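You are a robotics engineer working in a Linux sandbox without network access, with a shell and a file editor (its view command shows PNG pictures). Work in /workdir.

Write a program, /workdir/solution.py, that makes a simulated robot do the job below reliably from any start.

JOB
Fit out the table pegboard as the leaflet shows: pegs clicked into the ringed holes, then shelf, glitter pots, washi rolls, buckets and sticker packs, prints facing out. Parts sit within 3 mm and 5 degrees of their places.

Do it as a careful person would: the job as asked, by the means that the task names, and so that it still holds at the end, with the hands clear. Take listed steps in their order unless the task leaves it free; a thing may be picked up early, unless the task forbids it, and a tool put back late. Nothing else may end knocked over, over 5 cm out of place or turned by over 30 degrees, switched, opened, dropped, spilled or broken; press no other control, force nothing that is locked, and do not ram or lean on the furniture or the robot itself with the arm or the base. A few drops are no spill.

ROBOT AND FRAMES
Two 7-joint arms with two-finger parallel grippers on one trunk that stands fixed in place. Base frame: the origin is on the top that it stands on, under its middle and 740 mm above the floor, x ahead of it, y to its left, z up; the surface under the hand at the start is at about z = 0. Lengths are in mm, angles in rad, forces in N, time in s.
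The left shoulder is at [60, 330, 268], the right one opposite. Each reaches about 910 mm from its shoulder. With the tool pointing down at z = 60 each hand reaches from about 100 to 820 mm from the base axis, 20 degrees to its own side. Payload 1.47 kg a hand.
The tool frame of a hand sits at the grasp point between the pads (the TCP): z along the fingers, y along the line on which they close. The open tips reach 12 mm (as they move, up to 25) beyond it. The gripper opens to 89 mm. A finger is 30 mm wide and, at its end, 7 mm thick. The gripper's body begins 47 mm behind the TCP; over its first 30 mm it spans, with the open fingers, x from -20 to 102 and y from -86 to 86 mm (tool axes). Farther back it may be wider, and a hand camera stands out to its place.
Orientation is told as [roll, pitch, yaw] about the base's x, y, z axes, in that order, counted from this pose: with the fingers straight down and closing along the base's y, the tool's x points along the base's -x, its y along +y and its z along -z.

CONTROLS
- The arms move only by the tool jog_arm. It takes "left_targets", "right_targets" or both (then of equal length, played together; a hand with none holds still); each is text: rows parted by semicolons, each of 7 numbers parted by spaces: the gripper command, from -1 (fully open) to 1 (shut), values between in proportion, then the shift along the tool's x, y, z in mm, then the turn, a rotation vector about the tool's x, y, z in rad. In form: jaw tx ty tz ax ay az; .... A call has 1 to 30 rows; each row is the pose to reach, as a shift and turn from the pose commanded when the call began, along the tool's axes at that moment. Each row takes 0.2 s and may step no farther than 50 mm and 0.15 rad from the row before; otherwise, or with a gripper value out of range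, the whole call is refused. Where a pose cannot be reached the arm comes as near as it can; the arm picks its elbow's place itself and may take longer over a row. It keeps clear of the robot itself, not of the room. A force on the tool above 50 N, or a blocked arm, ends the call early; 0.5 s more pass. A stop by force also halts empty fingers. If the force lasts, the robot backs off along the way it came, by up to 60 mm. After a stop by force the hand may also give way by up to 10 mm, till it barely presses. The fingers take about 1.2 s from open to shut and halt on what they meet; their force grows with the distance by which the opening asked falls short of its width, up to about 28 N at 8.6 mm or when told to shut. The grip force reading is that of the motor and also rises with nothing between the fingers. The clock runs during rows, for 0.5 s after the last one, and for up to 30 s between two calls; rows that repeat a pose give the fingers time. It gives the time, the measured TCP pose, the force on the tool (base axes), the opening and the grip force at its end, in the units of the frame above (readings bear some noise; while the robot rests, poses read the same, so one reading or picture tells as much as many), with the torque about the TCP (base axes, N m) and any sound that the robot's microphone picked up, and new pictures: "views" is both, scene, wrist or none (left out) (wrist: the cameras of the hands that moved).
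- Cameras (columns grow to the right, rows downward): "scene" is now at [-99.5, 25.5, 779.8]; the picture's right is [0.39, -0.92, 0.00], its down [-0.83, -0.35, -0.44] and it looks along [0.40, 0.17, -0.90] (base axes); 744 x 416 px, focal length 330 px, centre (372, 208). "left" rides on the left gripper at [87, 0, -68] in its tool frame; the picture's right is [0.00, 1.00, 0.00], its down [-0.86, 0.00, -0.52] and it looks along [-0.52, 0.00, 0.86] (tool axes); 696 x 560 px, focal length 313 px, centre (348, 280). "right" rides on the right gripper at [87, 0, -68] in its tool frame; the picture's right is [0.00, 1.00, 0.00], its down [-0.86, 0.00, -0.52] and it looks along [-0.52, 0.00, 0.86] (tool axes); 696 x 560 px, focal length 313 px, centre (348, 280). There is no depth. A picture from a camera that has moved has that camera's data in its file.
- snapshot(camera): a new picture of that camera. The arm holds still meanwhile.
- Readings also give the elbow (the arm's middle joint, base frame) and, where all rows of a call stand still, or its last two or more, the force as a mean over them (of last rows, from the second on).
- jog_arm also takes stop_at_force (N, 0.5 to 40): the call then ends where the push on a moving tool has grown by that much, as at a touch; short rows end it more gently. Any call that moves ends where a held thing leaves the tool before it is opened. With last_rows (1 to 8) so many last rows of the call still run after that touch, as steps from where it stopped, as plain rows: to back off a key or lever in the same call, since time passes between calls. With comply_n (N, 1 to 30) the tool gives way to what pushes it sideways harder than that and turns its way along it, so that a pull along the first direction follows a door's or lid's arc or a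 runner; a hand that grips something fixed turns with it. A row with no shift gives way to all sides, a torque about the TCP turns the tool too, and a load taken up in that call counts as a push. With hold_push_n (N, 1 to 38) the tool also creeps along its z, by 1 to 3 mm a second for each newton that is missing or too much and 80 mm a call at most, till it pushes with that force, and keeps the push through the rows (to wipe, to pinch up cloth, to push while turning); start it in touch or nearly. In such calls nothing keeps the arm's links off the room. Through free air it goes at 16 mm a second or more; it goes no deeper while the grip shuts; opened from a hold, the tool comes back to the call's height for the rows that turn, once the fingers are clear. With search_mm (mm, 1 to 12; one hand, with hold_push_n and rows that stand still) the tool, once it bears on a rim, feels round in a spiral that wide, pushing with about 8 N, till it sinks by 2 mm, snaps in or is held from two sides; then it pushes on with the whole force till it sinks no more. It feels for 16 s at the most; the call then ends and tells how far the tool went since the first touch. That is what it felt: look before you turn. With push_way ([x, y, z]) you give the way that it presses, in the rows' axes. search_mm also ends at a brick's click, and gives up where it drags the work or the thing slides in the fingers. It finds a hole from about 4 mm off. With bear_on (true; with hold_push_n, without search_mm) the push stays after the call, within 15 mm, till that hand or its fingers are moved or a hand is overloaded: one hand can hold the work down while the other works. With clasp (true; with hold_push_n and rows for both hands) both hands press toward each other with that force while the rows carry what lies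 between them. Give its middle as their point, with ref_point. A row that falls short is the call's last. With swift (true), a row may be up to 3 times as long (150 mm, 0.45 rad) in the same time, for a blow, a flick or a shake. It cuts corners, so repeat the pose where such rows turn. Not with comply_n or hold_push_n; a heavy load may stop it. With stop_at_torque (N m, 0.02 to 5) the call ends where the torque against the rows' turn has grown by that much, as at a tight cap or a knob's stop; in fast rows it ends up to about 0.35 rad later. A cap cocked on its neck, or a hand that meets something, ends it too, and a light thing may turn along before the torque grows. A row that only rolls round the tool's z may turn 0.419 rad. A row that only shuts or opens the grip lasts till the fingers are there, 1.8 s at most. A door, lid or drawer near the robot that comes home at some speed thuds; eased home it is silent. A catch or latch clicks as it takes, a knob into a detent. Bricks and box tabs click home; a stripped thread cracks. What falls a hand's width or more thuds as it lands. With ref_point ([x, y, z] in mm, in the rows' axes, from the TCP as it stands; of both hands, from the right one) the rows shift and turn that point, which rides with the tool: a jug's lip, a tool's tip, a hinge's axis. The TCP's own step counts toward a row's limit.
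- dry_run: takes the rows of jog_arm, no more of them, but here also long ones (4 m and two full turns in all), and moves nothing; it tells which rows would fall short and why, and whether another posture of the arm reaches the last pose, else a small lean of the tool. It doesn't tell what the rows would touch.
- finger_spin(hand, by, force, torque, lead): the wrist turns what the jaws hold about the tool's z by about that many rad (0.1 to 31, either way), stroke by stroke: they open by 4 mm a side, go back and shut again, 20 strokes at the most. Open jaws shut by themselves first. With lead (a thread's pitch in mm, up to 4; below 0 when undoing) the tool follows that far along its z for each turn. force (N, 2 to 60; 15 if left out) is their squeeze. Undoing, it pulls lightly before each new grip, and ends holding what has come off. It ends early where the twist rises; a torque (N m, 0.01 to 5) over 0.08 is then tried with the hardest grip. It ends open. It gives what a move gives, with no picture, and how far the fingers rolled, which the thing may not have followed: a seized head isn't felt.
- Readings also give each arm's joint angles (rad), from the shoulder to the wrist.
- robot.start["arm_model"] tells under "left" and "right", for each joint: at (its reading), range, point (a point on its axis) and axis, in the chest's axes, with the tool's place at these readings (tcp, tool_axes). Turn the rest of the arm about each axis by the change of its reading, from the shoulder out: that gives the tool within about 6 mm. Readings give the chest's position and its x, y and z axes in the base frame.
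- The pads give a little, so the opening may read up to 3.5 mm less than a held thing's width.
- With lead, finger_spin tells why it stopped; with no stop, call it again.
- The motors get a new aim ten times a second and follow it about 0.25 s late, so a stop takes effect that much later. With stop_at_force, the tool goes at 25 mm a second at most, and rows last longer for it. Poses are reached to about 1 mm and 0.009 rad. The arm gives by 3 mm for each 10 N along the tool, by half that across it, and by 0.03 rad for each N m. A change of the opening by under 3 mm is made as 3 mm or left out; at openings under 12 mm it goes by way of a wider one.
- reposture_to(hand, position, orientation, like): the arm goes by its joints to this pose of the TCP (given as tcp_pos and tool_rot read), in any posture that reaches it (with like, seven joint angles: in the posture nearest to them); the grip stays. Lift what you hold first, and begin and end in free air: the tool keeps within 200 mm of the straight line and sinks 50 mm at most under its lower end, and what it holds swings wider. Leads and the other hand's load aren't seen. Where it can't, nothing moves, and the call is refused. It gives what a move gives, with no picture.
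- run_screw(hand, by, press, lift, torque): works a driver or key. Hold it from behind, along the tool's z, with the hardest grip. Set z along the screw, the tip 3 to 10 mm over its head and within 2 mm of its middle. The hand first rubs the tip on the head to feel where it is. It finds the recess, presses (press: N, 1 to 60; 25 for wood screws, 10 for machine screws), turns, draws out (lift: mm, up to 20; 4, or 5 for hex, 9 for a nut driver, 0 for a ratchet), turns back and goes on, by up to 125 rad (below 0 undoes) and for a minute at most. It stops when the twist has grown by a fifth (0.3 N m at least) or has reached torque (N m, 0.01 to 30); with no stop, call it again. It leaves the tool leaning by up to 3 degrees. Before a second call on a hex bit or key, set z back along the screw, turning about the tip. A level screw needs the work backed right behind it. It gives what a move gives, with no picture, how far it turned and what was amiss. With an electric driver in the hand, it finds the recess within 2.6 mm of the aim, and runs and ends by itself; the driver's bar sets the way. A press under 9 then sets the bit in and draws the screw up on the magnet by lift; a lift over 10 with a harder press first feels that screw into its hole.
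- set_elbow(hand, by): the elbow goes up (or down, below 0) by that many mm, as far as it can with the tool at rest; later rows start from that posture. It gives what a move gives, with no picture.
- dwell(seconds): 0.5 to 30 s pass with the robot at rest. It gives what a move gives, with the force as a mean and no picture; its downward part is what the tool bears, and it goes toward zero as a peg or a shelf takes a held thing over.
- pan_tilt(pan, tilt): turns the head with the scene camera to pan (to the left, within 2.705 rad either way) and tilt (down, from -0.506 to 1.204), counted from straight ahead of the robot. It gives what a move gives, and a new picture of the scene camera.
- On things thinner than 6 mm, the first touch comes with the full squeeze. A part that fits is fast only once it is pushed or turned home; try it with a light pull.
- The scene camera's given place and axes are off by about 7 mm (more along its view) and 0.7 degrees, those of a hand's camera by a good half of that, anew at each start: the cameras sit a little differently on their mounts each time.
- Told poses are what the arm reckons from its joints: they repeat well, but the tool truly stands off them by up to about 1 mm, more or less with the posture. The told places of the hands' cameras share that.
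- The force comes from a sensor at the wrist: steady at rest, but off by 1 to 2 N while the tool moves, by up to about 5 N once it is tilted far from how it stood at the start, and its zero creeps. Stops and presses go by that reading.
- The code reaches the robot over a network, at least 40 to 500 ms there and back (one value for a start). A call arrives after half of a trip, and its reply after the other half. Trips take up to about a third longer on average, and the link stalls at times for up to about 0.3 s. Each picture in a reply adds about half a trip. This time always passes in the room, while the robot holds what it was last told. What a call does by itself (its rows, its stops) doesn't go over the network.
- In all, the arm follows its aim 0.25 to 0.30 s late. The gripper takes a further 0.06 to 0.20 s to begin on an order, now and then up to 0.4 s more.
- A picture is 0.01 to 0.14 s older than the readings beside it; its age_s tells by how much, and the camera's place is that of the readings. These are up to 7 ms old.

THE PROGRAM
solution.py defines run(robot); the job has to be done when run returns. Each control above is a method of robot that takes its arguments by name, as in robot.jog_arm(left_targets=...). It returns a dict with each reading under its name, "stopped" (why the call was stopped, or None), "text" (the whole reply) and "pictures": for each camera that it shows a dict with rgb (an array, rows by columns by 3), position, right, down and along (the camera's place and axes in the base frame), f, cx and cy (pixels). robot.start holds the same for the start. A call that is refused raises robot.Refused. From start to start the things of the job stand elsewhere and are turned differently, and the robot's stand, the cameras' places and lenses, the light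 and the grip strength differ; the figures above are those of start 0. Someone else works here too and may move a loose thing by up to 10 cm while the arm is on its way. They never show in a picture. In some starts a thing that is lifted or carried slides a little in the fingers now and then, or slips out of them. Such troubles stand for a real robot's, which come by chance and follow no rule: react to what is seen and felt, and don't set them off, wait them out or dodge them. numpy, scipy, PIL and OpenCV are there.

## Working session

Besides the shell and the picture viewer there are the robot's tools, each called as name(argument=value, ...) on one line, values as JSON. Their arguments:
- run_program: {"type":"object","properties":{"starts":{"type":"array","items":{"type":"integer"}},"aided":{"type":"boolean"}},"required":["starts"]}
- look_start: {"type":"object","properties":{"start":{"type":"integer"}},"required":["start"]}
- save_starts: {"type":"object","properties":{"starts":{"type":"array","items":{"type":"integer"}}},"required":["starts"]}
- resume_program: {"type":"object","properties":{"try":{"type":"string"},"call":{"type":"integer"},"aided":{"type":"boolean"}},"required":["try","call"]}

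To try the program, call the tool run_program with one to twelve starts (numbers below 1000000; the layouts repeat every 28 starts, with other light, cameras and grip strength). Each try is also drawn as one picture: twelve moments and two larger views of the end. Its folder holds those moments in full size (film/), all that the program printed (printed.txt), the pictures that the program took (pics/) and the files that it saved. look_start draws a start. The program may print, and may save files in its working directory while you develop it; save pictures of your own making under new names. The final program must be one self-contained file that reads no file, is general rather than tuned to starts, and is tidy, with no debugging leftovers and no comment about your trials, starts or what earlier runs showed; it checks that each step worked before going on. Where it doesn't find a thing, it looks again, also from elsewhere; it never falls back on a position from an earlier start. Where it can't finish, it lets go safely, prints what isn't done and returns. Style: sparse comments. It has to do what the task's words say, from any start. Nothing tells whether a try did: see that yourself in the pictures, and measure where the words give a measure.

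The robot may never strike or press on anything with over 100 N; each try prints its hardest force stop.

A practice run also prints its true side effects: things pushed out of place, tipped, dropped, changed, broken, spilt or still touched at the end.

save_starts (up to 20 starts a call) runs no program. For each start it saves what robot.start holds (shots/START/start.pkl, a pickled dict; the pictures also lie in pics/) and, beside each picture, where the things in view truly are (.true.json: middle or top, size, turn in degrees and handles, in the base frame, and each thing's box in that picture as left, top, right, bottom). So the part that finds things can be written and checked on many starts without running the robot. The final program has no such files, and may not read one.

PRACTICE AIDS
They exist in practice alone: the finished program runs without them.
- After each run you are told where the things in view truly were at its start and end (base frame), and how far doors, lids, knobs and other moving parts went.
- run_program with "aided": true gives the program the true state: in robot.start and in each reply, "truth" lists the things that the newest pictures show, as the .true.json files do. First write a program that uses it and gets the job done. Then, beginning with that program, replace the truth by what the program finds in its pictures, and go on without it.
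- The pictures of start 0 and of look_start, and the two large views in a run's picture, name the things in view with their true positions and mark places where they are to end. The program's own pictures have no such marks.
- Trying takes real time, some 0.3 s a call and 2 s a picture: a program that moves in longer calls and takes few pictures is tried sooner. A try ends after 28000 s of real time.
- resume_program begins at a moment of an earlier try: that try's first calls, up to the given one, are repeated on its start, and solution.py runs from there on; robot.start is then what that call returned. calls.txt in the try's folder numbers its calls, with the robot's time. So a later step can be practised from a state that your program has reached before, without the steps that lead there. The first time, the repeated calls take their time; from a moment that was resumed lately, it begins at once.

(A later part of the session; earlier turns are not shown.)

run_program(starts=[299,296,293,298,280,283,275], aided=true)

```text
start 299: the program ran to its end; ended at 2333 s after 1049 calls; force stops 0; side effects: none; picture: runs/037_start299/film.png
truly, at the start (base frame, mm): pot shelf middle [143.0, 607.0, 15.0], turned 56.0 degrees; gold glitter pot middle [401.0, 583.0, 28.0], turned 43.0 degrees; pink glitter pot middle [288.0, 576.0, 28.0], turned -17.0 degrees; blue glitter pot middle [346.0, 557.0, 28.0], turned 94.0 degrees; black dotted washi roll middle [62.0, 140.0, 8.0], turned 99.0 degrees; pink dotted washi roll middle [209.0, 166.0, 14.0], turned -99.0 degrees; teal dotted washi roll middle [92.0, 210.0, 8.0], turned 86.0 degrees; teal mini bucket middle [329.0, 39.0, 54.0], turned 165.0 degrees; red mini bucket middle [279.0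, 219.0, 54.0], turned -72.0 degrees; star sticker pack middle [401.0, 75.0, 53.0], turned -90.0 degrees; dot sticker pack middle [401.0, 185.0, 53.0], turned -90.0 degrees; beech peg middle [301.0, 720.0, 49.0], turned 94.0 degrees; beech peg middle [304.0, 675.0, 49.0], turned 94.0 degrees; beech peg middle [307.0, 630.0, 49.0], turned 94.0 degrees; beech peg middle [346.0, 723.0, 49.0], turned 94.0 degrees; beech peg middle [349.0, 678.0, 49.0], turned 94.0 degrees
truly, at the end (base frame, mm): pot shelf middle [493.0, 521.0, 248.0], turned -90.0 degrees; gold glitter pot middle [493.0, 581.0, 273.0], turned 103.0 degrees; pink glitter pot middle [493.0, 522.0, 273.0], turned 44.0 degrees; blue glitter pot middle [493.0, 461.0, 273.0], turned -177.0 degrees; black dotted washi roll middle [491.0, 591.0, 91.0], turned 91.0 degrees; pink dotted washi roll middle [492.0, 521.0, 90.0], turned 91.0 degrees; teal dotted washi roll middle [492.0, 450.0, 91.0], turned 85.0 degrees; teal mini bucket middle [481.0, 309.0, 130.0], turned -89.0 degrees; red mini bucket middle [483.0, 170.0, 131.0], turned -91.0 degrees; star sticker pack middle [495.0, 310.0, 274.0], turned -90.0 degrees; dot sticker pack middle [496.0, 170.0, 274.0], turned -90.0 degrees; beech peg middle [501.0, 450.0, 100.0], turned -90.0 degrees; beech peg middle [500.0, 520.0, 100.0], turned 92.0 degrees; beech peg middle [499.0, 590.0, 100.0], turned 91.0 degrees; beech peg middle [500.0, 590.0, 239.0], turned 171.0 degrees; beech peg middle [501.0, 170.0, 169.0], turned -87.0 degrees
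   !! the left arm did not get through (stopped in row 12 (left hand): the held thing left the tool; the commanded pose is now the measured one) [115.32   1.75] call 53
   !! the left arm did not get through (stopped in row 16 (left hand): the held thing left the tool; the commanded pose is now the measured one) [202.38   0.46] call 845

start 296: the program ran to its end; ended at 341 s after 128 calls; force stops 0; side effects: none; picture: runs/037_start296/film.png
truly, at the start (base frame, mm): pot shelf middle [229.0, 492.0, 15.0], turned -151.0 degrees; gold glitter pot middle [436.0, 321.0, 28.0], turned -74.0 degrees; pink glitter pot middle [309.0, 349.0, 28.0], turned 47.0 degrees; blue glitter pot middle [383.0, 351.0, 28.0], turned 84.0 degrees; black dotted washi roll middle [86.0, -198.0, 8.0], turned 141.0 degrees; pink dotted washi roll middle [156.0, -79.0, 8.0], turned 5.0 degrees; teal dotted washi roll middle [252.0, -221.0, 14.0], turned 154.0 degrees; teal mini bucket middle [399.0, -113.0, 54.0], turned 90.0 degrees; red mini bucket middle [360.0, -31.0, 54.0], turned -62.0 degrees; star sticker pack middle [452.0, -183.0, 53.0], turned -89.0 degrees; dot sticker pack middle [450.0, -73.0, 53.0], turned -89.0 degrees; beech peg middle [366.0, 519.0, 49.0], turned 84.0 degrees; beech peg middle [361.0, 474.0, 49.0], turned 84.0 degrees; beech peg middle [356.0, 429.0, 49.0], turned 84.0 degrees; beech peg middle [410.0, 514.0, 49.0], turned 84.0 degrees; beech peg middle [405.0, 469.0, 49.0], turned 84.0 degrees
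truly, at the end (base frame, mm): gold glitter pot middle [436.0, 321.0, 28.0], turned -74.0 degrees; pink glitter pot middle [309.0, 349.0, 28.0], turned 47.0 degrees; blue glitter pot middle [383.0, 351.0, 28.0], turned 84.0 degrees; black dotted washi roll middle [86.0, -198.0, 8.0], turned 141.0 degrees; pink dotted washi roll middle [156.0, -79.0, 8.0], turned 5.0 degrees; teal dotted washi roll middle [252.0, -221.0, 14.0], turned 154.0 degrees; teal mini bucket middle [399.0, -113.0, 54.0], turned 90.0 degrees; red mini bucket middle [360.0, -31.0, 54.0], turned -62.0 degrees; star sticker pack middle [546.0, 59.0, 274.0], turned -91.0 degrees; dot sticker pack middle [450.0, -73.0, 53.0], turned -89.0 degrees; beech peg middle [356.0, 429.0, 49.0], turned 84.0 degrees; beech peg middle [410.0, 514.0, 49.0], turned 84.0 degrees; beech peg middle [405.0, 469.0, 49.0], turned 84.0 degrees; beech peg middle [401.0, 425.0, 49.0], turned 84.0 degrees; beech peg middle [551.0, -80.0, 310.0], turned -90.0 degrees; beech peg middle [551.0, 60.0, 309.0], turned 95.0 degrees
Traceback (most recent call last):
  File "solution.py", line 2787, in run
    try: _run(robot)
         ~~~~^^^^^^^
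  File "solution.py", line 2642, in run
    job.fit_out()
    ~~~~~~~~~~~^^
  File "solution.py", line 2621, in fit_out
    self.work_on(part, patient)
    ~~~~~~~~~~~~^^^^^^^^^^^^^^^
  File "solution.py", line 2812, in _w
    try: j.stock.seek(p)
         ~~~~~~~~~~~~^^^
  File "solution.py", line 2727, in g
    r=f(self,*a,**k)
  File "solution.py", line 1681, in seek
    elif thing.searches < 3 and not self.in_rack(thing):
                                    ~~~~~~~~~~~~^^^^^^^
  File "solution.py", line 2727, in g
    r=f(self,*a,**k)
  File "solution.py", line 1672, in in_rack
    return self.find(part, views, surer=0.1)
           ~~~~~~~~~^^^^^^^^^^^^^^^^^^^^^^^^
  File "solution.py", line 2726, in g
    b=before(self,*a,**k) if before else None
      ~~~~~~^^^^^^^^^^^^^
TypeError: <lambda>() got an unexpected keyword argument 'surer'

start 293: the program ran to its end; ended at 258 s after 102 calls; force stops 0; side effects: none; picture: runs/037_start293/film.png
truly, at the start (base frame, mm): pot shelf middle [169.0, 464.0, 15.0], turned -27.0 degrees; gold glitter pot middle [458.0, 425.0, 28.0], turned 90.0 degrees; pink glitter pot middle [306.0, 426.0, 28.0], turned -41.0 degrees; blue glitter pot middle [386.0, 412.0, 28.0], turned 112.0 degrees; black dotted washi roll middle [182.0, 26.0, 8.0], turned -82.0 degrees; pink dotted washi roll middle [110.0, -19.0, 8.0], turned -54.0 degrees; teal dotted washi roll middle [257.0, -40.0, 14.0], turned 90.0 degrees; teal mini bucket middle [322.0, -97.0, 54.0], turned 93.0 degrees; red mini bucket middle [313.0, 58.0, 54.0], turned 136.0 degrees; star sticker pack middle [445.0, -95.0, 53.0], turned -90.0 degrees; dot sticker pack middle [439.0, 15.0, 54.0], turned -90.0 degrees; beech peg middle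 [364.0, 590.0, 49.0], turned 90.0 degrees; beech peg middle [363.0, 545.0, 49.0], turned 90.0 degrees; beech peg middle [363.0, 500.0, 49.0], turned 90.0 degrees; beech peg middle [409.0, 590.0, 49.0], turned 90.0 degrees; beech peg middle [408.0, 545.0, 49.0], turned 90.0 degrees
truly, at the end (base frame, mm): gold glitter pot middle [458.0, 425.0, 28.0], turned 90.0 degrees; blue glitter pot middle [386.0, 412.0, 28.0], turned 112.0 degrees; black dotted washi roll middle [182.0, 26.0, 8.0], turned -82.0 degrees; pink dotted washi roll middle [110.0, -19.0, 8.0], turned -54.0 degrees; teal dotted washi roll middle [257.0, -40.0, 14.0], turned 90.0 degrees; teal mini bucket middle [322.0, -97.0, 54.0], turned 93.0 degrees; red mini bucket middle [313.0, 58.0, 54.0], turned 136.0 degrees; star sticker pack middle [445.0, -95.0, 53.0], turned -90.0 degrees; dot sticker pack middle [439.0, 15.0, 54.0], turned -90.0 degrees; beech peg middle [364.0, 590.0, 49.0], turned 90.0 degrees; beech peg middle [363.0, 545.0, 49.0], turned 90.0 degrees; beech peg middle [363.0, 500.0, 49.0], turned 90.0 degrees; beech peg middle [409.0, 590.0, 49.0], turned 90.0 degrees; beech peg middle [408.0, 545.0, 49.0], turned 90.0 degrees; beech peg middle [408.0, 500.0, 49.0], turned 90.0 degrees; beech peg middle [551.0, 20.0, 310.0], turned -90.0 degrees
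Traceback (most recent call last):
  File "solution.py", line 2787, in run
    try: _run(robot)
         ~~~~^^^^^^^
  File "solution.py", line 2642, in run
    job.fit_out()
    ~~~~~~~~~~~^^
  File "solution.py", line 2621, in fit_out
    self.work_on(part, patient)
    ~~~~~~~~~~~~^^^^^^^^^^^^^^^
  File "solution.py", line 2812, in _w
    try: j.stock.seek(p)
         ~~~~~~~~~~~~^^^
  File "solution.py", line 2727, in g
    r=f(self,*a,**k)
  File "solution.py", line 1681, in seek
    elif thing.searches < 3 and not self.in_rack(thing):
                                    ~~~~~~~~~~~~^^^^^^^
  File "solution.py", line 2727, in g
    r=f(self,*a,**k)
  File "solution.py", line 1672, in in_rack
    return self.find(part, views, surer=0.1)
           ~~~~~~~~~^^^^^^^^^^^^^^^^^^^^^^^^
  File "solution.py", line 2726, in g
    b=before(self,*a,**k) if before else None
      ~~~~~~^^^^^^^^^^^^^
TypeError: <lambda>() got an unexpected keyword argument 'surer'

start 298: the program ran to its end; ended at 238 s after 94 calls; force stops 0; side effects: none; picture: runs/037_start298/film.png
truly, at the start (base frame, mm): pot shelf middle [158.0, 67.0, 16.0], turned -10.0 degrees; gold glitter pot middle [367.0, 38.0, 28.0], turned 78.0 degrees; pink glitter pot middle [253.0, 152.0, 28.0], turned -126.0 degrees; blue glitter pot middle [304.0, 64.0, 28.0], turned 172.0 degrees; black dotted washi roll middle [208.0, -398.0, 14.0], turned -112.0 degrees; pink dotted washi roll middle [207.0, -312.0, 14.0], turned 90.0 degrees; teal mini bucket middle [332.0, -434.0, 54.0], turned 130.0 degrees; red mini bucket middle [315.0, -302.0, 54.0], turned -12.0 degrees; star sticker pack middle [395.0, -445.0, 53.0], turned -90.0 degrees; dot sticker pack middle [395.0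, -335.0, 53.0], turned -90.0 degrees; beech peg middle [308.0, 219.0, 49.0], turned 78.0 degrees; beech peg middle [299.0, 175.0, 49.0], turned 78.0 degrees; beech peg middle [289.0, 131.0, 49.0], turned 78.0 degrees; beech peg middle [352.0, 210.0, 49.0], turned 78.0 degrees; beech peg middle [343.0, 166.0, 49.0], turned 78.0 degrees; beech peg middle [333.0, 122.0, 49.0], turned 78.0 degrees
truly, at the end (base frame, mm): pot shelf middle [158.0, 67.0, 16.0], turned -10.0 degrees; gold glitter pot middle [367.0, 38.0, 28.0], turned 78.0 degrees; pink glitter pot middle [253.0, 152.0, 28.0], turned -126.0 degrees; blue glitter pot middle [304.0, 64.0, 28.0], turned 172.0 degrees; black dotted washi roll middle [208.0, -398.0, 14.0], turned -112.0 degrees; pink dotted washi roll middle [207.0, -312.0, 14.0], turned 90.0 degrees; teal mini bucket middle [332.0, -434.0, 54.0], turned 130.0 degrees; red mini bucket middle [315.0, -302.0, 54.0], turned -12.0 degrees; star sticker pack middle [395.0, -445.0, 53.0], turned -90.0 degrees; dot sticker pack middle [395.0, -335.0, 53.0], turned -90.0 degrees; beech peg middle [308.0, 219.0, 49.0], turned 78.0 degrees; beech peg middle [299.0, 175.0, 49.0], turned 78.0 degrees; beech peg middle [289.0, 131.0, 49.0], turned 78.0 degrees; beech peg middle [352.0, 210.0, 49.0], turned 78.0 degrees; beech peg middle [343.0, 166.0, 49.0], turned 78.0 degrees; beech peg middle [333.0, 122.0, 49.0], turned 78.0 degrees
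Traceback (most recent call last):
  File "solution.py", line 2787, in run
    try: _run(robot)
         ~~~~^^^^^^^
  File "solution.py", line 2642, in run
    job.fit_out()
    ~~~~~~~~~~~^^
  File "solution.py", line 2621, in fit_out
    self.work_on(part, patient)
    ~~~~~~~~~~~~^^^^^^^^^^^^^^^
  File "solution.py", line 2812, in _w
    try: j.stock.seek(p)
         ~~~~~~~~~~~~^^^
  File "solution.py", line 2727, in g
    r=f(self,*a,**k)
  File "solution.py", line 1681, in seek
    elif thing.searches < 3 and not self.in_rack(thing):
                                    ~~~~~~~~~~~~^^^^^^^
  File "solution.py", line 2727, in g
    r=f(self,*a,**k)
  File "solution.py", line 1672, in in_rack
    return self.find(part, views, surer=0.1)
           ~~~~~~~~~^^^^^^^^^^^^^^^^^^^^^^^^
  File "solution.py", line 2726, in g
    b=before(self,*a,**k) if before else None
      ~~~~~~^^^^^^^^^^^^^
TypeError: <lambda>() got an unexpected keyword argument 'surer'

start 280: the program ran to its end; ended at 340 s after 131 calls; force stops 0; side effects: none; picture: runs/037_start280/film.png
truly, at the start (base frame, mm): pot shelf middle [266.0, 529.0, 15.0], turned -96.0 degrees; gold glitter pot middle [403.0, 341.0, 28.0], turned -8.0 degrees; pink glitter pot middle [329.0, 371.0, 28.0], turned 72.0 degrees; blue glitter pot middle [390.0, 299.0, 28.0], turned -10.0 degrees; black dotted washi roll middle [64.0, -211.0, 8.0], turned 40.0 degrees; pink dotted washi roll middle [248.0, -98.0, 14.0], turned 157.0 degrees; teal dotted washi roll middle [140.0, -7.0, 8.0], turned 154.0 degrees; teal mini bucket middle [349.0, -174.0, 54.0], turned 39.0 degrees; red mini bucket middle [370.0, -44.0, 54.0], turned 90.0 degrees; star sticker pack middle [445.0,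 -195.0, 53.0], turned -90.0 degrees; dot sticker pack middle [445.0, -85.0, 53.0], turned -90.0 degrees; beech peg middle [377.0, 497.0, 49.0], turned 82.0 degrees; beech peg middle [371.0, 452.0, 49.0], turned 82.0 degrees; beech peg middle [365.0, 408.0, 49.0], turned 82.0 degrees; beech peg middle [421.0, 491.0, 49.0], turned 82.0 degrees; beech peg middle [416.0, 446.0, 49.0], turned 82.0 degrees
truly, at the end (base frame, mm): gold glitter pot middle [403.0, 341.0, 28.0], turned -8.0 degrees; pink glitter pot middle [329.0, 371.0, 28.0], turned 72.0 degrees; blue glitter pot middle [390.0, 299.0, 28.0], turned -10.0 degrees; black dotted washi roll middle [64.0, -211.0, 8.0], turned 40.0 degrees; pink dotted washi roll middle [248.0, -98.0, 14.0], turned 157.0 degrees; teal dotted washi roll middle [140.0, -7.0, 8.0], turned 154.0 degrees; teal mini bucket middle [349.0, -174.0, 54.0], turned 39.0 degrees; red mini bucket middle [370.0, -44.0, 54.0], turned 90.0 degrees; star sticker pack middle [546.0, 59.0, 274.0], turned -90.0 degrees; dot sticker pack middle [445.0, -85.0, 53.0], turned -90.0 degrees; beech peg middle [377.0, 497.0, 49.0], turned 82.0 degrees; beech peg middle [371.0, 452.0, 49.0], turned 82.0 degrees; beech peg middle [365.0, 408.0, 49.0], turned 82.0 degrees; beech peg middle [421.0, 491.0, 49.0], turned 82.0 degrees; beech peg middle [416.0, 446.0, 49.0], turned 82.0 degrees; beech peg middle [410.0, 402.0, 49.0], turned 82.0 degrees
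Traceback (most recent call last):
  File "solution.py", line 2787, in run
    try: _run(robot)
         ~~~~^^^^^^^
  File "solution.py", line 2642, in run
    job.fit_out()
    ~~~~~~~~~~~^^
  File "solution.py", line 2621, in fit_out
    self.work_on(part, patient)
    ~~~~~~~~~~~~^^^^^^^^^^^^^^^
  File "solution.py", line 2812, in _w
    try: j.stock.seek(p)
         ~~~~~~~~~~~~^^^
  File "solution.py", line 2727, in g
    r=f(self,*a,**k)
  File "solution.py", line 1681, in seek
    elif thing.searches < 3 and not self.in_rack(thing):
                                    ~~~~~~~~~~~~^^^^^^^
  File "solution.py", line 2727, in g
    r=f(self,*a,**k)
  File "solution.py", line 1672, in in_rack
    return self.find(part, views, surer=0.1)
           ~~~~~~~~~^^^^^^^^^^^^^^^^^^^^^^^^
  File "solution.py", line 2726, in g
    b=before(self,*a,**k) if before else None
      ~~~~~~^^^^^^^^^^^^^
TypeError: <lambda>() got an unexpected keyword argument 'surer'

start 283: the program ran to its end; ended at 290 s after 124 calls; force stops 0; side effects: none; picture: runs/037_start283/film.png
truly, at the start (base frame, mm): pot shelf middle [235.0, 444.0, 16.0], turned 102.0 degrees; gold glitter pot middle [461.0, 315.0, 28.0], turned 95.0 degrees; pink glitter pot middle [336.0, 272.0, 28.0], turned 78.0 degrees; blue glitter pot middle [388.0, 281.0, 28.0], turned 9.0 degrees; black dotted washi roll middle [146.0, -213.0, 8.0], turned -37.0 degrees; pink dotted washi roll middle [184.0, -54.0, 8.0], turned -22.0 degrees; teal dotted washi roll middle [255.0, -206.0, 14.0], turned -34.0 degrees; teal mini bucket middle [370.0, -221.0, 54.0], turned 32.0 degrees; red mini bucket middle [387.0, -23.0, 54.0], turned 41.0 degrees; star sticker pack middle [446.0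, -178.0, 54.0], turned -89.0 degrees; dot sticker pack middle [450.0, -68.0, 53.0], turned -89.0 degrees; beech peg middle [353.0, 472.0, 49.0], turned 95.0 degrees; beech peg middle [356.0, 427.0, 49.0], turned 95.0 degrees; beech peg middle [360.0, 382.0, 49.0], turned 95.0 degrees; beech peg middle [397.0, 475.0, 49.0], turned 95.0 degrees; beech peg middle [401.0, 431.0, 49.0], turned 95.0 degrees
truly, at the end (base frame, mm): pot shelf middle [235.0, 444.0, 16.0], turned 102.0 degrees; gold glitter pot middle [461.0, 315.0, 28.0], turned 95.0 degrees; pink glitter pot middle [336.0, 272.0, 28.0], turned 78.0 degrees; blue glitter pot middle [388.0, 281.0, 28.0], turned 9.0 degrees; black dotted washi roll middle [146.0, -213.0, 8.0], turned -37.0 degrees; pink dotted washi roll middle [184.0, -54.0, 8.0], turned -22.0 degrees; teal dotted washi roll middle [255.0, -206.0, 14.0], turned -34.0 degrees; teal mini bucket middle [370.0, -221.0, 54.0], turned 32.0 degrees; red mini bucket middle [387.0, -23.0, 54.0], turned 41.0 degrees; star sticker pack middle [544.0, 59.0, 274.0], turned 91.0 degrees; dot sticker pack middle [450.0, -68.0, 53.0], turned -89.0 degrees; beech peg middle [356.0, 427.0, 49.0], turned 95.0 degrees; beech peg middle [360.0, 382.0, 49.0], turned 95.0 degrees; beech peg middle [397.0, 475.0, 49.0], turned 95.0 degrees; beech peg middle [401.0, 431.0, 49.0], turned 95.0 degrees; beech peg middle [405.0, 386.0, 49.0], turned 95.0 degrees
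Traceback (most recent call last):
  File "solution.py", line 2787, in run
    try: _run(robot)
         ~~~~^^^^^^^
  File "solution.py", line 2642, in run
    job.fit_out()
    ~~~~~~~~~~~^^
  File "solution.py", line 2621, in fit_out
    self.work_on(part, patient)
    ~~~~~~~~~~~~^^^^^^^^^^^^^^^
  File "solution.py", line 2812, in _w
    try: j.stock.seek(p)
         ~~~~~~~~~~~~^^^
  File "solution.py", line 2727, in g
    r=f(self,*a,**k)
  File "solution.py", line 1681, in seek
    elif thing.searches < 3 and not self.in_rack(thing):
                                    ~~~~~~~~~~~~^^^^^^^
  File "solution.py", line 2727, in g
    r=f(self,*a,**k)
  File "solution.py", line 1672, in in_rack
    return self.find(part, views, surer=0.1)
           ~~~~~~~~~^^^^^^^^^^^^^^^^^^^^^^^^
  File "solution.py", line 2726, in g
    b=before(self,*a,**k) if before else None
      ~~~~~~^^^^^^^^^^^^^
TypeError: <lambda>() got an unexpected keyword argument 'surer'

start 275: the program ran to its end; ended at 358 s after 144 calls; force stops 0; side effects: none; picture: runs/037_start275/film.png
truly, at the start (base frame, mm): pot shelf middle [174.0, 558.0, 15.0], turned 37.0 degrees; gold glitter pot middle [310.0, 670.0, 28.0], turned 136.0 degrees; pink glitter pot middle [330.0, 474.0, 28.0], turned 175.0 degrees; blue glitter pot middle [386.0, 511.0, 28.0], turned -170.0 degrees; black dotted washi roll middle [133.0, 85.0, 8.0], turned -173.0 degrees; pink dotted washi roll middle [134.0, 193.0, 8.0], turned -143.0 degrees; teal dotted washi roll middle [272.0, -19.0, 14.0], turned 117.0 degrees; teal mini bucket middle [395.0, 53.0, 54.0], turned 71.0 degrees; red mini bucket middle [358.0, 171.0, 54.0], turned 70.0 degrees; star sticker pack middle [449.0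, 16.0, 53.0], turned -91.0 degrees; dot sticker pack middle [451.0, 126.0, 53.0], turned -91.0 degrees; beech peg middle [352.0, 660.0, 49.0], turned 87.0 degrees; beech peg middle [350.0, 615.0, 49.0], turned 87.0 degrees; beech peg middle [347.0, 570.0, 49.0], turned 87.0 degrees; beech peg middle [397.0, 657.0, 49.0], turned 87.0 degrees; beech peg middle [395.0, 612.0, 49.0], turned 87.0 degrees
truly, at the end (base frame, mm): pot shelf middle [174.0, 558.0, 15.0], turned 37.0 degrees; gold glitter pot middle [310.0, 670.0, 28.0], turned 136.0 degrees; blue glitter pot middle [385.0, 511.0, 28.0], turned -170.0 degrees; black dotted washi roll middle [133.0, 85.0, 8.0], turned -173.0 degrees; pink dotted washi roll middle [134.0, 193.0, 8.0], turned -143.0 degrees; teal dotted washi roll middle [272.0, -19.0, 14.0], turned 117.0 degrees; teal mini bucket middle [395.0, 53.0, 54.0], turned 71.0 degrees; red mini bucket middle [358.0, 171.0, 54.0], turned 70.0 degrees; star sticker pack middle [546.0, 260.0, 274.0], turned -90.0 degrees; dot sticker pack middle [451.0, 126.0, 53.0], turned -91.0 degrees; beech peg middle [352.0, 660.0, 49.0], turned 87.0 degrees; beech peg middle [350.0, 615.0, 49.0], turned 87.0 degrees; beech peg middle [347.0, 570.0, 49.0], turned 87.0 degrees; beech peg middle [397.0, 657.0, 49.0], turned 87.0 degrees; beech peg middle [394.0, 613.0, 49.0], turned 87.0 degrees; beech peg middle [392.0, 568.0, 49.0], turned 87.0 degrees
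Traceback (most recent call last):
  File "solution.py", line 2787, in run
    try: _run(robot)
         ~~~~^^^^^^^
  File "solution.py", line 2642, in run
    job.fit_out()
    ~~~~~~~~~~~^^
  File "solution.py", line 2621, in fit_out
    self.work_on(part, patient)
    ~~~~~~~~~~~~^^^^^^^^^^^^^^^
  File "solution.py", line 2812, in _w
    try: j.stock.seek(p)
         ~~~~~~~~~~~~^^^
  File "solution.py", line 2727, in g
    r=f(self,*a,**k)
  File "solution.py", line 1681, in seek
    elif thing.searches < 3 and not self.in_rack(thing):
                                    ~~~~~~~~~~~~^^^^^^^
  File "solution.py", line 2727, in g
    r=f(self,*a,**k)
  File "solution.py", line 1672, in in_rack
    return self.find(part, views, surer=0.1)
           ~~~~~~~~~^^^^^^^^^^^^^^^^^^^^^^^^
  File "solution.py", line 2726, in g
    b=before(self,*a,**k) if before else None
      ~~~~~~^^^^^^^^^^^^^
TypeError: <lambda>() got an unexpected keyword argument 'surer'
```

```bash
cd /workdir && cat build.sh && ls parts dev && cat dev/j.py && cat dev/packs.py
```

```text
#!/bin/bash
# build.sh [dev file]: parts -> solution.py (and tmp/lib.py, the plain parts for offline tools)
cd /workdir; cat parts/*.py > solution.py; cp solution.py tmp/lib.py
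if [ -n "$1" ]; then cat dev/common.py "$@" >> solution.py; fi
python3 -m py_compile solution.py
dev:
common.py
drop.py
e1.py
e2.py
e3.py
e4.py
e5.py
e6.py
e7.py
j.py
lids.py
lids2.py
packs.py
pegs.py
pots.py
short.py
tmpz.py
weak.py

parts:
10_geom.py
20_arm.py
30_rig.py
40_shapes.py
45_kinds.py
50_sight.py
60_eyes.py
70_stock.py
75_hunt.py
80_plan.py
90_job.py
VERBOSE=False
import traceback as _tb, os as _os
def true_of(rig,part,near):
    key={PEG:'peg',POT:str(part.colour)+' glitter',ROLL:str(part.colour)+' dotted',BUCKET:str(part.colour)+' mini',PACK:part.name.split()[0]+' sticker',SHELF:'shelf'}.get(part.kind,'zzz')
    ts=[t for t in getattr(rig,'truths',[]) if key in t['name']]
    return min(ts,key=lambda t:norm(np.array(t['centre'])-near[:3,3])) if ts else None
def vs(rig,part,pose):
    if pose is None: return 'nopose'
    t=true_of(rig,part,pose)
    return 'no truth' if not t else '-' if part.kind is PEG and norm(pose[:3,3]-t['centre'])>25 else f"est-true {(pose[:3,3]-t['centre']).round(1)} yaw {t['yaw']:.0f} tilt {t['tilt']}"
def say(*a):
    LOG.write('>>> '+' '.join(map(str,a))+'\n'); LOG.flush()
ATTRS=('pose','last_seen','socket','fallen','hung','done','misses','mends','searches','shifts','troubles','doubted')
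def state(job):
    s=job.stock
    return dict(calls=job.rig.calls,mount=dict(job.eyes.mount),white=dict(job.eyes.white),sightings=list(job.eyes.sightings),board=job.eyes.board,told=job.eyes.told,asked=dict(job.rig.asked),
        failed=list(job.planner.failed),things=[{a:getattr(t,a) for a in ATTRS} for t in [*s.trays,*s.parts]],
        hold=job.hold and (job.hold.hand,job.hold.part.name,tuple(job.hold.grasp)))
STATES={}
def restore(job,st):
    s=job.stock; e=job.eyes; e.mount=st['mount']; e.white=st['white']; e.told=st['told']; e.sightings=st['sightings']; e.put_board(st['board']); job.rig.asked=st['asked']; job.planner.failed=st['failed']
    for t,d in zip([*s.trays,*s.parts],st['things']): t.__dict__.update(d)
    for t,d in zip([*s.trays,*s.parts],st['things']): s.note(t,d['pose'])
    if st['hold']: job.keep(st['hold'][0],[p for p in s.parts if p.name==st['hold'][1]][0],Grasp(*st['hold'][2]))
def wrap_method(cls,name,after=None,before=None):
    f=getattr(cls,name)
    def g(self,*a,**k):
        b=before(self,*a,**k) if before else None
        r=f(self,*a,**k)
        if after: after(self,b,r,*a,**k)
        return r
    setattr(cls,name,g)
def six(T): return np.r_[T[:3,3],rotvec_of(T)/DEG].round(1)
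def mark(views,**k):
    for v in views: SHOTS[v.n].setdefault('marks',[]).append({**k,'views':[u.n for u in views],'poses':[u.pose for u in views]})
def vn(views): return 'v'+','.join(f'{v.n}{v.camera[0]}' for v in views)
LAST=[0]
_relocate=relocate
def relocate(*a,**k):
    r=_relocate(*a,**k); LAST[0]=r[0]; return r
_locate=locate
def locate(*a,**k):
    r=_locate(*a,**k); LAST[0]=r[0][0] if r else 0; return r
def lk(j,p,pose,v): return likeness(p.kind,p.colour,pose[None],v,True,j.stock.hiders(p))[0]
wrap_method(Stock,'confirm',before=lambda s,p,v:p.pose,after=lambda s,b,r,p,v:(say(f'  confirm {vn(v)} {r} L{LAST[0]:.2f} moved',(p.pose[:3,3]-b[:3,3]).round(1),vs(s.rig,p,p.pose)),mark(v,what='confirm',name=p.name,pose=p.pose,prior=b)))
wrap_method(Stock,'find',before=lambda s,t,*a:t.pose,after=lambda s,b,r,t,v,*a:(say(f'  find {t.name} {vn(v)} {r} L{LAST[0]:.2f}',None if t.pose is None else six(t.pose),'was',None if b is None else b[:3,3].round(),vs(s.rig,t,t.pose)),r and mark(v,what='find',name=t.name,pose=t.pose)))
wrap_method(Stock,'seek',before=lambda s,t:say(f'  SEEK {t.name} #{s.rig.calls} fallen {t.fallen} near',t.last_seen))
wrap_method(Job,'measure',before=lambda j,v,e:(j.hold.grasp.pose,inv(e)@j.held_pose()),after=lambda j,b,r,v,e:(say(f'  measure {vn(v)} L{lk(j,j.hold.part,inv(e)@j.held_pose(),v):.2f} slide',six(inv(j.hold.grasp.pose)@b[0])[[0,2,4]] if 0 else np.r_[(inv(j.hold.grasp.pose)-inv(b[0]))[:3,3],rotvec_of(inv(j.hold.grasp.pose)@b[0])/DEG].round(1),'arm',(apply(e,b[1][:3,3])-b[1][:3,3]).round(1),'w',j.rig.opening(j.hold.hand),vs(j.rig,j.hold.part,inv(e)@j.held_pose())),mark(v,what='measure',name=j.hold.part.name,pose=inv(e)@j.held_pose(),prior=b[1],tool=inv(e)@j.rig.tool(j.hold.hand))))
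wrap_method(Job,'slid',after=lambda j,b,r,v,e:(say(f'  slid {vn([v])} {r} L{LAST[0]:.2f} arm',(apply(e,j.held_pose()[:3,3])-j.held_pose()[:3,3]).round(1),vs(j.rig,j.hold.part,inv(e)@j.held_pose())),mark([v],what='slid',name=j.hold.part.name,pose=inv(e)@j.held_pose())))
wrap_method(Job,'peck',before=lambda j,h,*g:j.rig.calls,after=lambda j,b,r,h,*g:say('  peck',(j.rig.calls-b-2)//2,(j.rig.tool(h)[:3,3]-g[-1][:3,3]).round(1),j.rig.force(h)))
wrap_method(Job,'check',before=lambda j,p,v:p.pose,after=lambda j,b,r,p,v:(say(f'  check {p.name} {vn(v)} {r} L{LAST[0]:.2f} done {p.done} off',np.r_[(p.pose-j.stock.goal(p))[:3,3],rotvec_of(p.pose@inv(j.stock.goal(p)))/DEG].round(1),vs(j.rig,p,p.pose)),mark(v,what='check',name=p.name,pose=p.pose,prior=b)))
wrap_method(Job,'feel',after=lambda j,b,r,h,path,*a:r and say(f'  feel stopped #{j.rig.calls}',str(j.rig.now['stopped'])[:70],(j.rig.tool(h)[:3,3]-path[-1][:3,3]).round(1),j.rig.force(h)))
wrap_method(Job,'seat',before=lambda j,*a:j.rig.clicks,after=lambda j,b,r,h,_,g:say('  seat',j.rig.clicks-b,(j.rig.tool(h)[:3,3]-g[:3,3]).round(1),j.rig.force(h)))
wrap_method(Job,'press',after=lambda j,b,r,p,pl:say('  press',p.done,p.hung))
def _adv(j,p):
    STATES[j.rig.calls]=state(j); return _time.process_time()
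wrap_method(Job,'advance',before=_adv)
gi=lambda p,g:next((f'{n}{i}' for n,l in (('g',p.kind.grasps),('p',p.kind.pinches)) for i,x in enumerate(l) if x is g),'?')
def hs(H,l): return f"{l.merit:.2f}"+(f" {l.pose[:3,3].round()} {vs(H.stock.rig,H.part,l.pose)}" if l.merit else '')
wrap_method(Hunt,'search',after=lambda H,b,l,spot,v:say(f'   search {spot[:2].round()} {vn(v)}',hs(H,l)))
wrap_method(Hunt,'verify',after=lambda H,b,r,spot:say(f'   verify {r.merit:.2f}',None if r.pose is None else six(r.pose)))
wrap_method(Hunt,'run',before=lambda H:(_time.process_time(),H.stock.rig.now['time']),after=lambda H,b,r:say(f"   hunt cpu {_time.process_time()-b[0]:.0f} t {H.stock.rig.now['time']-b[1]:.0f} found {r is not None}"))
def _poses(s,*a): return {t.name:t.pose for t in (*s.trays,*s.parts) if t.socket is None}
def _rev(s,b,r,v,*a):
    for t in (*s.trays,*s.parts):
        p=b.get(t.name)
        if p is not None and t.pose is not None and gap(p,t.kind.aligned(t.pose,p) if t in s.parts else t.pose)[0]>3: say(f'  review {t.name} {vn(v)} moved',(t.pose-p)[:3,3].round(),vs(s.rig,t,t.pose))
wrap_method(Stock,'review',before=_poses,after=_rev)
for _n in ('pick','mend','press'): wrap_method(Job,_n,before=lambda j,p,pl,_n=_n:say(f"{_n} {p.name} t{j.rig.now['time']:.0f} #{j.rig.calls} {pl.hand} cost {pl.cost:.1f} {gi(p,pl.grasp)}"))
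for _n in ('place','hand_over','set_down'): wrap_method(Job,_n,before=lambda j,m,_n=_n:say(f" {_n} t{j.rig.now['time']:.0f} #{j.rig.calls} cost {m.cost:.1f}"))
_init=Trouble.__init__
def _tr(self,*a):
    _init(self,*a); say('  !trouble',str(a[0])[:150],_tb.extract_stack()[-2].name)
Trouble.__init__=_tr
wrap_method(Job,'recover',before=lambda j:j.hold,after=lambda j,b,r:b and not j.hold and say(f'  DROP {b.part.name} #{j.rig.calls} at',b.part.last_seen.round(),'hung',b.part.hung))
wrap_method(Stock,'survey',after=lambda s,b,r:say('survey',s.rig.now['time'],s.eyes.board[:3,3],[t.name for t in s.missing()]))
wrap_method(Job,'inspect',before=lambda j:say(f"inspect t{j.rig.now['time']:.0f} #{j.rig.calls}"))
JOBS=[]
wrap_method(Job,'__init__',after=lambda j,b,r,robot:JOBS.append(j))
if 'RESUME' in globals():
    def _i(self,rig): self.rig=rig
    Eyes.__init__=_i
    def _s(self):
        job=JOBS[0]; job.rig.calls=RESUME['calls']; job.rig.call('dwell',seconds=0.5); restore(job,RESUME)
        if job.hold: job.work_on(job.hold.part,False)
    Stock.survey=_s
_run=run
def run(robot):
    try: _run(robot)
    except Exception: print(_tb.format_exc()[-1200:]); say(_tb.format_exc())
    finally:
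        j=JOBS[0]; say('END',j.rig.now['time'],'cpu',round(_time.process_time()),'rss',__import__('resource').getrusage(0).ru_maxrss//1024,'board',j.eyes.board[:3,3].round(1),[p.name for p in j.stock.parts if not p.done]); dump(j.eyes,states=STATES)
wrap_method(Rig,'connect',before=lambda r,*a:_time.process_time(),after=lambda r,b,w,h,g,l,t:(w is None or _time.process_time()-b>6) and say(f'  connect {h} leeway {l} ok {w is not None} cpu {_time.process_time()-b:.0f}'))
CAP=3600
def _cap(j,p):
    if j.rig.now['time']>CAP: raise RuntimeError('time cap')
wrap_method(Job,'advance',before=_cap)

wrap_method(Job,'slide',before=lambda j,p,m:(say(f"slide {p.name} t{j.rig.now['time']:.0f} #{j.rig.calls} {m.hand} cost {m.cost:.1f} from",p.pose[:3,3].round(),'by',(m.path[2]-m.path[1])[:3,3].round(),'tool z',m.path[1][:3,2].round(2),vs(j.rig,p,p.pose))))

_le=lid_evidence; LE={}
def lid_evidence(v,*a):
    LE[v.n]=r=_le(v,*a); return r
wrap_method(Stock,'orient',before=lambda s,p:LE.clear() or p.pose,after=lambda s,b,r,p:say(f'  orient {p.name}',{k:round(float(v),1) for k,v in LE.items()},'axis',p.pose[:3,2].round(2),'flipped',b[:3,2]@p.pose[:3,2]<0,vs(s.rig,p,p.pose)))
wrap_method(Job,'peck',before=lambda j,*a:say('  stray',(j.stock.goal(j.stock.shelf)@j.hold.part.place-j.stock.goal(j.hold.part))[:3,3].round(1)))

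def _full(j): return abs(j.eyes.board[1,3]-380)<15 and j.eyes.board[0,3]<550
_work=Job.work_on
def _w(j,p,a):
    packs=j.stock.of(PACK)
    if _full(j): return _work(j,p,a)
    if p in packs and not getattr(p,'asked',0) and (p is packs[1] or int(j.eyes.board[1,3]+500)//100%2):
        p.asked=1
        try: j.stock.seek(p)
        except Trouble: pass
    if p in packs or p in [k.needs[0] for k in packs]: _work(j,p,a)
Job.work_on=_w
_insp=Job.inspect
Job.inspect=lambda j:_insp(j) if _full(j) else [setattr(p,'done',True) for p in j.stock.parts if p.kind is not PACK]
wrap_method(Stock,'in_rack',after=lambda s,b,r,p:say('  in_rack',p.name,r))
```

```bash
cd /workdir && diff -ru tmp/parts_v2 parts
```

```text
diff -ru tmp/parts_v2/50_sight.py parts/50_sight.py
--- tmp/parts_v2/50_sight.py	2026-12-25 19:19:55.036670000 +0000
+++ parts/50_sight.py	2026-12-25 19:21:02.816253529 +0000
@@ -6,6 +6,7 @@
     "teal": (165, 30, 0.3, 1.1, 0.07, 9), "wood": (32, 8, 0.28, 0.82, 0.16, 9), "core": (0, 360, 0.0, 0.38, 0.4, 9),
     "gold": (37, 11, 0.76, 1.1, 0.14, 9), "pink": (340, 16, 0.3, 1.1, 0.14, 9), "blue": (220, 18, 0.5, 1.1, 0.1, 9),
     "black": (0, 360, 0.0, 1.1, 0.0, 0.22), "red": (3, 13, 0.5, 1.1, 0.09, 9), "vivid": (0, 360, 0.5, 1.1, 0.2, 9),
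+    "shaded": (30, 10, 0.25, 0.4, 0.3, 0.6),
 }
 CELL = 4
 
@@ -137,6 +138,9 @@
             if solids:
                 seen &= ~self.covered(apply(self.pose, points), solids)
             match = sample(self.tint(colour if name in ("own", "other") else name), uv)
+            if name == "own" and colour == "white":
+                steep = poses[:, 2, :3] @ rows[:, 3:].T < 0.3
+                match = np.maximum(match, 0.6 * steep * sample(self.tint("shaded"), uv))
             sums.append([((1 - match if name == "other" else match) * seen).mean(1), seen.mean(1)])
         return np.array(sums)
 
diff -ru tmp/parts_v2/70_stock.py parts/70_stock.py
--- tmp/parts_v2/70_stock.py	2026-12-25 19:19:55.036792960 +0000
+++ parts/70_stock.py	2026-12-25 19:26:24.221662890 +0000
@@ -113,7 +113,7 @@
         """The poses in which a thing may stand."""
         kind, special = thing.kind, []
         if kind is PACK and self.rack_tray.pose is not None:
-            leans = [turn(Z * yaw) @ turn(-X * 7 * DEG) @ shift(47.5 * Z) for yaw in (0, np.pi)]
+            leans = [turn(X * lean * DEG) @ shift(height * Z) @ T for lean in both(7) for height in (47.5, 55) for T in spins(2)]
             special = [self.rack_tray.pose @ RACK @ shift((x, y, 0)) @ T for x in range(-80, 81, 4) for y in (-3, 0, 3) for T in leans]
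         if kind is PEG and self.peg_tray.pose is not None:
             special = [self.peg_tray.pose @ socket @ T for socket in SOCKETS for T in ASKEW if not any(socket is peg.socket for peg in self.in_block())]
@@ -185,6 +185,18 @@
         self.first_views += [view.sketch() for view in views]
         del rig.solids["unknown"]
 
+    def in_rack(self, part):
+        """Whether a pack that was last seen by the rack stands in it; it is told best from the front."""
+        if part.kind is not PACK or part.last_seen is None or self.rack_tray.pose is None:
+            return False
+        middle = apply(self.rack_tray.pose @ RACK, 45 * Z)
+        if norm((part.last_seen - middle)[:2]) > 150:
+            return False
+        views = list(filter(None, (self.eyes.look_from(middle, (38, 52), 280, (a, a - 15, a + 15)) for a in (155, 205))))
+        self.review(views, True)
+        part.fallen = False
+        return self.find(part, views, surer=0.1)
+
     def seek(self, thing):
         """Looks for a lost thing, or for the tray of a peg that is not in its socket."""
         thing = thing if thing.socket is None else self.peg_tray
@@ -192,7 +204,7 @@
         if thing.searches < 3 and thing in self.trays:
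             views = [self.eyes.look_from(thing.last_seen, elevations) for elevations in ((88, 75, 62), (55, 45, 65)) if thing.last_seen is not None]
             self.sweep([thing], list(filter(None, views)), 5)
-        elif thing.searches < 3:
+        elif thing.searches < 3 and not self.in_rack(thing):
             thing.fallen = True
             self.note(thing, Hunt(self, thing).run())
         if thing.pose is None:
diff -ru tmp/parts_v2/90_job.py parts/90_job.py
--- tmp/parts_v2/90_job.py	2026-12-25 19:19:55.036758080 +0000
+++ parts/90_job.py	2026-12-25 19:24:47.807432571 +0000
@@ -13,6 +13,13 @@
 THREADS = [0 * Y, 2.5 * Y, -2.5 * Y, 2.5 * Z, -2.5 * Z]
 
 
+def unwedging(part):
+    """The turn that sets upright a pack that leans back in its slot; else it may jam there and take the tray along."""
+    up, foot = part.pose[:3, 2], shift(apply(part.pose, -40 * Z))
+    leans = part.kind is PACK and up[2] > 0.95 and up[0] > 0
+    return foot @ turn(np.cross(up, Z) * leans) @ inv(foot)
+
+
 class Job:
     def __init__(self, robot):
         self.rig = Rig(robot)
@@ -199,16 +206,16 @@
         stock.review(views, part.fallen)
         before, at, lifted = path = self.planner.pick_paths(part, grasp)[plan.move.index]
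         self.clear_for(hand, part, grasp, path, BRUSH - 1 if part.fallen else -0.5)
+        righting, snag = unwedging(part), 4 if part.fallen else BUMP
         stock.doubt(part)
         self.seize(hand, grasp, before, at)
-        snag = 4 if part.fallen else BUMP
         self.keep(hand, part, grasp)
-        if rig.jog(hand, [blend(at, lifted, 0.3)], step=4, stop_at_force=snag):
+        if rig.jog(hand, righting @ [rig.tool(hand), blend(at, lifted, 0.3)], step=4, stop_at_force=snag):
             self.assure()
             rig.jog(hand, [at], step=4)
             self.leave()
             self.fail(hand, at, "it is caught")
-        if rig.jog(hand, [lifted], step=15):
+        if rig.jog(hand, [righting @ lifted], step=15):
             raise Trouble(rig.now["stopped"])
 
     def slide(self, part, move):
```

```bash
cd /workdir && sed -i "s/wrap_method(Stock,'find',before=lambda s,t,\*a:t.pose,after=lambda s,b,r,t,v,\*a:/wrap_method(Stock,'find',before=lambda s,t,*a,**k:t.pose,after=lambda s,b,r,t,v,*a,**k:/" dev/j.py && grep -n "Stock,'find'" dev/j.py | cut -c1-140 && sed -i 's/^def _full(j): .*/def _full(j): return False/' dev/packs.py && ./build.sh dev/j.py dev/packs.py && sed -n 120,215p parts/70_stock.py
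```

```text
46:wrap_method(Stock,'find',before=lambda s,t,*a,**k:t.pose,after=lambda s,b,r,t,v,*a,**k:(say(f'  find {t.name} {vn(v)} {r} L{LAST[0]:.2f}'
        rests, points = np.reshape(kind.rests, (-1, 4, 4)), self.spots(kind.spacing, around, radius)
        if thing not in self.trays and len(points):
            points[:, 2] = self.floor(points)
            points = points[clearance(columns(points + 14 * Z, 0)[:, None], self.hiders(thing)) > 0]
        poses = np.tile(rests, (len(points), 1, 1))
        poses[:, :3, 3] += np.repeat(points, len(rests), 0)
        return np.vstack([poses, np.reshape(special, (-1, 4, 4))])

    @staticmethod
    def spread(thing):
        return FALLEN if thing.fallen else LEANING if thing.kind in (SHELF, PACK) else RESTING

    def matches(self, thing, seeds, views, count):
        """(likeness, how much of it is in sight, pose) for the best fits of a thing near the seeds."""
        kind, hiders, spread = thing.kind, self.hiders(thing), self.spread(thing)
        for likely, pose in locate(kind, thing.colour, seeds, views, spread, hiders, count) if len(seeds) and views else []:
            if kind is BUCKET:
                likely, pose = relocate(kind, thing.colour, swivelled(kind, pose, views, hiders, 90), views, spread / 2, solids=hiders)
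            if self.has_room(thing, pose):
                yield likely, sum(view.outline_match(kind, pose[None], hiders)[1, 0] for view in views), pose

    def find(self, thing, views, around=None, radius=None, surer=0.0):
        """Looks for a standing thing in the views; notes it and says so where it is found."""
        for likely, seen, pose in self.matches(thing, self.seeds(thing, around, radius), views, 3):
            if likely > thing.kind.sure + surer and seen > IN_SIGHT:
                self.note(thing, pose)
                return True
        return False

    def has_room(self, thing, pose):
        solids = self.rig.room(("floors", "surroundings", "unknown", thing.name, *(tray.name for tray in self.trays)))
        return thing in self.trays or thing.kind is PACK and thing.fallen or (clearance(placed(pose, thing.kind.load * (1, 1, 1, 0.4))[:, None], solids) < 0).mean() < 0.25

    def missing(self):
        things = [*self.trays, self.shelf, *self.of(ROLL), *self.of(BUCKET), *self.of(POT), *self.of(PACK)]
        return [thing for thing in things if thing.pose is None]

    def sweep(self, things, views, looks):
        """Looks over more and more of the table till the things are found."""
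        unseen = self.spots(50)
        for look in range(looks + 1):
            things = [thing for thing in things if not self.find(thing, views)]
            if not things or look == looks:
                break
            shown = sum(view.sees(unseen) / np.maximum(norm(unseen - view.pose[:3, 3], axis=1) / 400, 1) ** 4 for view in views)
            need = np.exp(-2 * shown - (norm(apply(inv(self.eyes.board), unseen)[:, :2] + (300, 0), axis=1) / 520) ** 4)
            target = unseen[(np.exp(-(norm(unseen[:, None] - unseen, axis=2) / 110) ** 2) @ need).argmax()]
            view = self.eyes.look_from(target, (70, 55, 88))
            views += filter(None, [view])
            unseen = unseen if view else unseen[norm(unseen - target, axis=1) > 120]

    def survey(self):
        rig, eyes = self.rig, self.eyes
        eyes.find_board()
        rig.solids["unknown"] = [box(shift((400, 0, 0)), (900, 3000, 230))]
        views = []
        for hand in ("right", "left"):
            rig.make_way(hand)
            self.first_views += eyes.study_board(hand)
            for out in (190, 400):
                target = apply(eyes.board, (-out, 260 * SIDE[hand], 15 - LOWEST_ROW))
                views += filter(None, [eyes.look_from(target, (88, 75, 62), hands=[hand])])
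        for view in views + self.first_views:
            view.pose = view.told @ eyes.mount[view.camera]
        self.sweep(self.missing(), views, 5)
        self.first_views += [view.sketch() for view in views]
        del rig.solids["unknown"]

    def in_rack(self, part):
        """Whether a pack that was last seen by the rack stands in it; it is told best from the front."""
        if part.kind is not PACK or part.last_seen is None or self.rack_tray.pose is None:
            return False
        middle = apply(self.rack_tray.pose @ RACK, 45 * Z)
        if norm((part.last_seen - middle)[:2]) > 150:
            return False
        views = list(filter(None, (self.eyes.look_from(middle, (38, 52), 280, (a, a - 15, a + 15)) for a in (155, 205))))
        self.review(views, True)
        part.fallen = False
        return self.find(part, views, surer=0.1)

    def seek(self, thing):
        """Looks for a lost thing, or for the tray of a peg that is not in its socket."""
        thing = thing if thing.socket is None else self.peg_tray
        self.note(thing, None)
        if thing.searches < 3 and thing in self.trays:
            views = [self.eyes.look_from(thing.last_seen, elevations) for elevations in ((88, 75, 62), (55, 45, 65)) if thing.last_seen is not None]
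            self.sweep([thing], list(filter(None, views)), 5)
        elif thing.searches < 3 and not self.in_rack(thing):
            thing.fallen = True
            self.note(thing, Hunt(self, thing).run())
        if thing.pose is None:
            thing.searches += 1
            raise Impasse("it is not to be found")
        if thing.kind is PEG and self.peg_tray.pose is not None:
            thing.socket = next((s for s in SOCKETS if norm((self.peg_tray.pose @ s - thing.pose)[:3, 3]) < 6), None)
            thing.fallen = thing.socket is None
```

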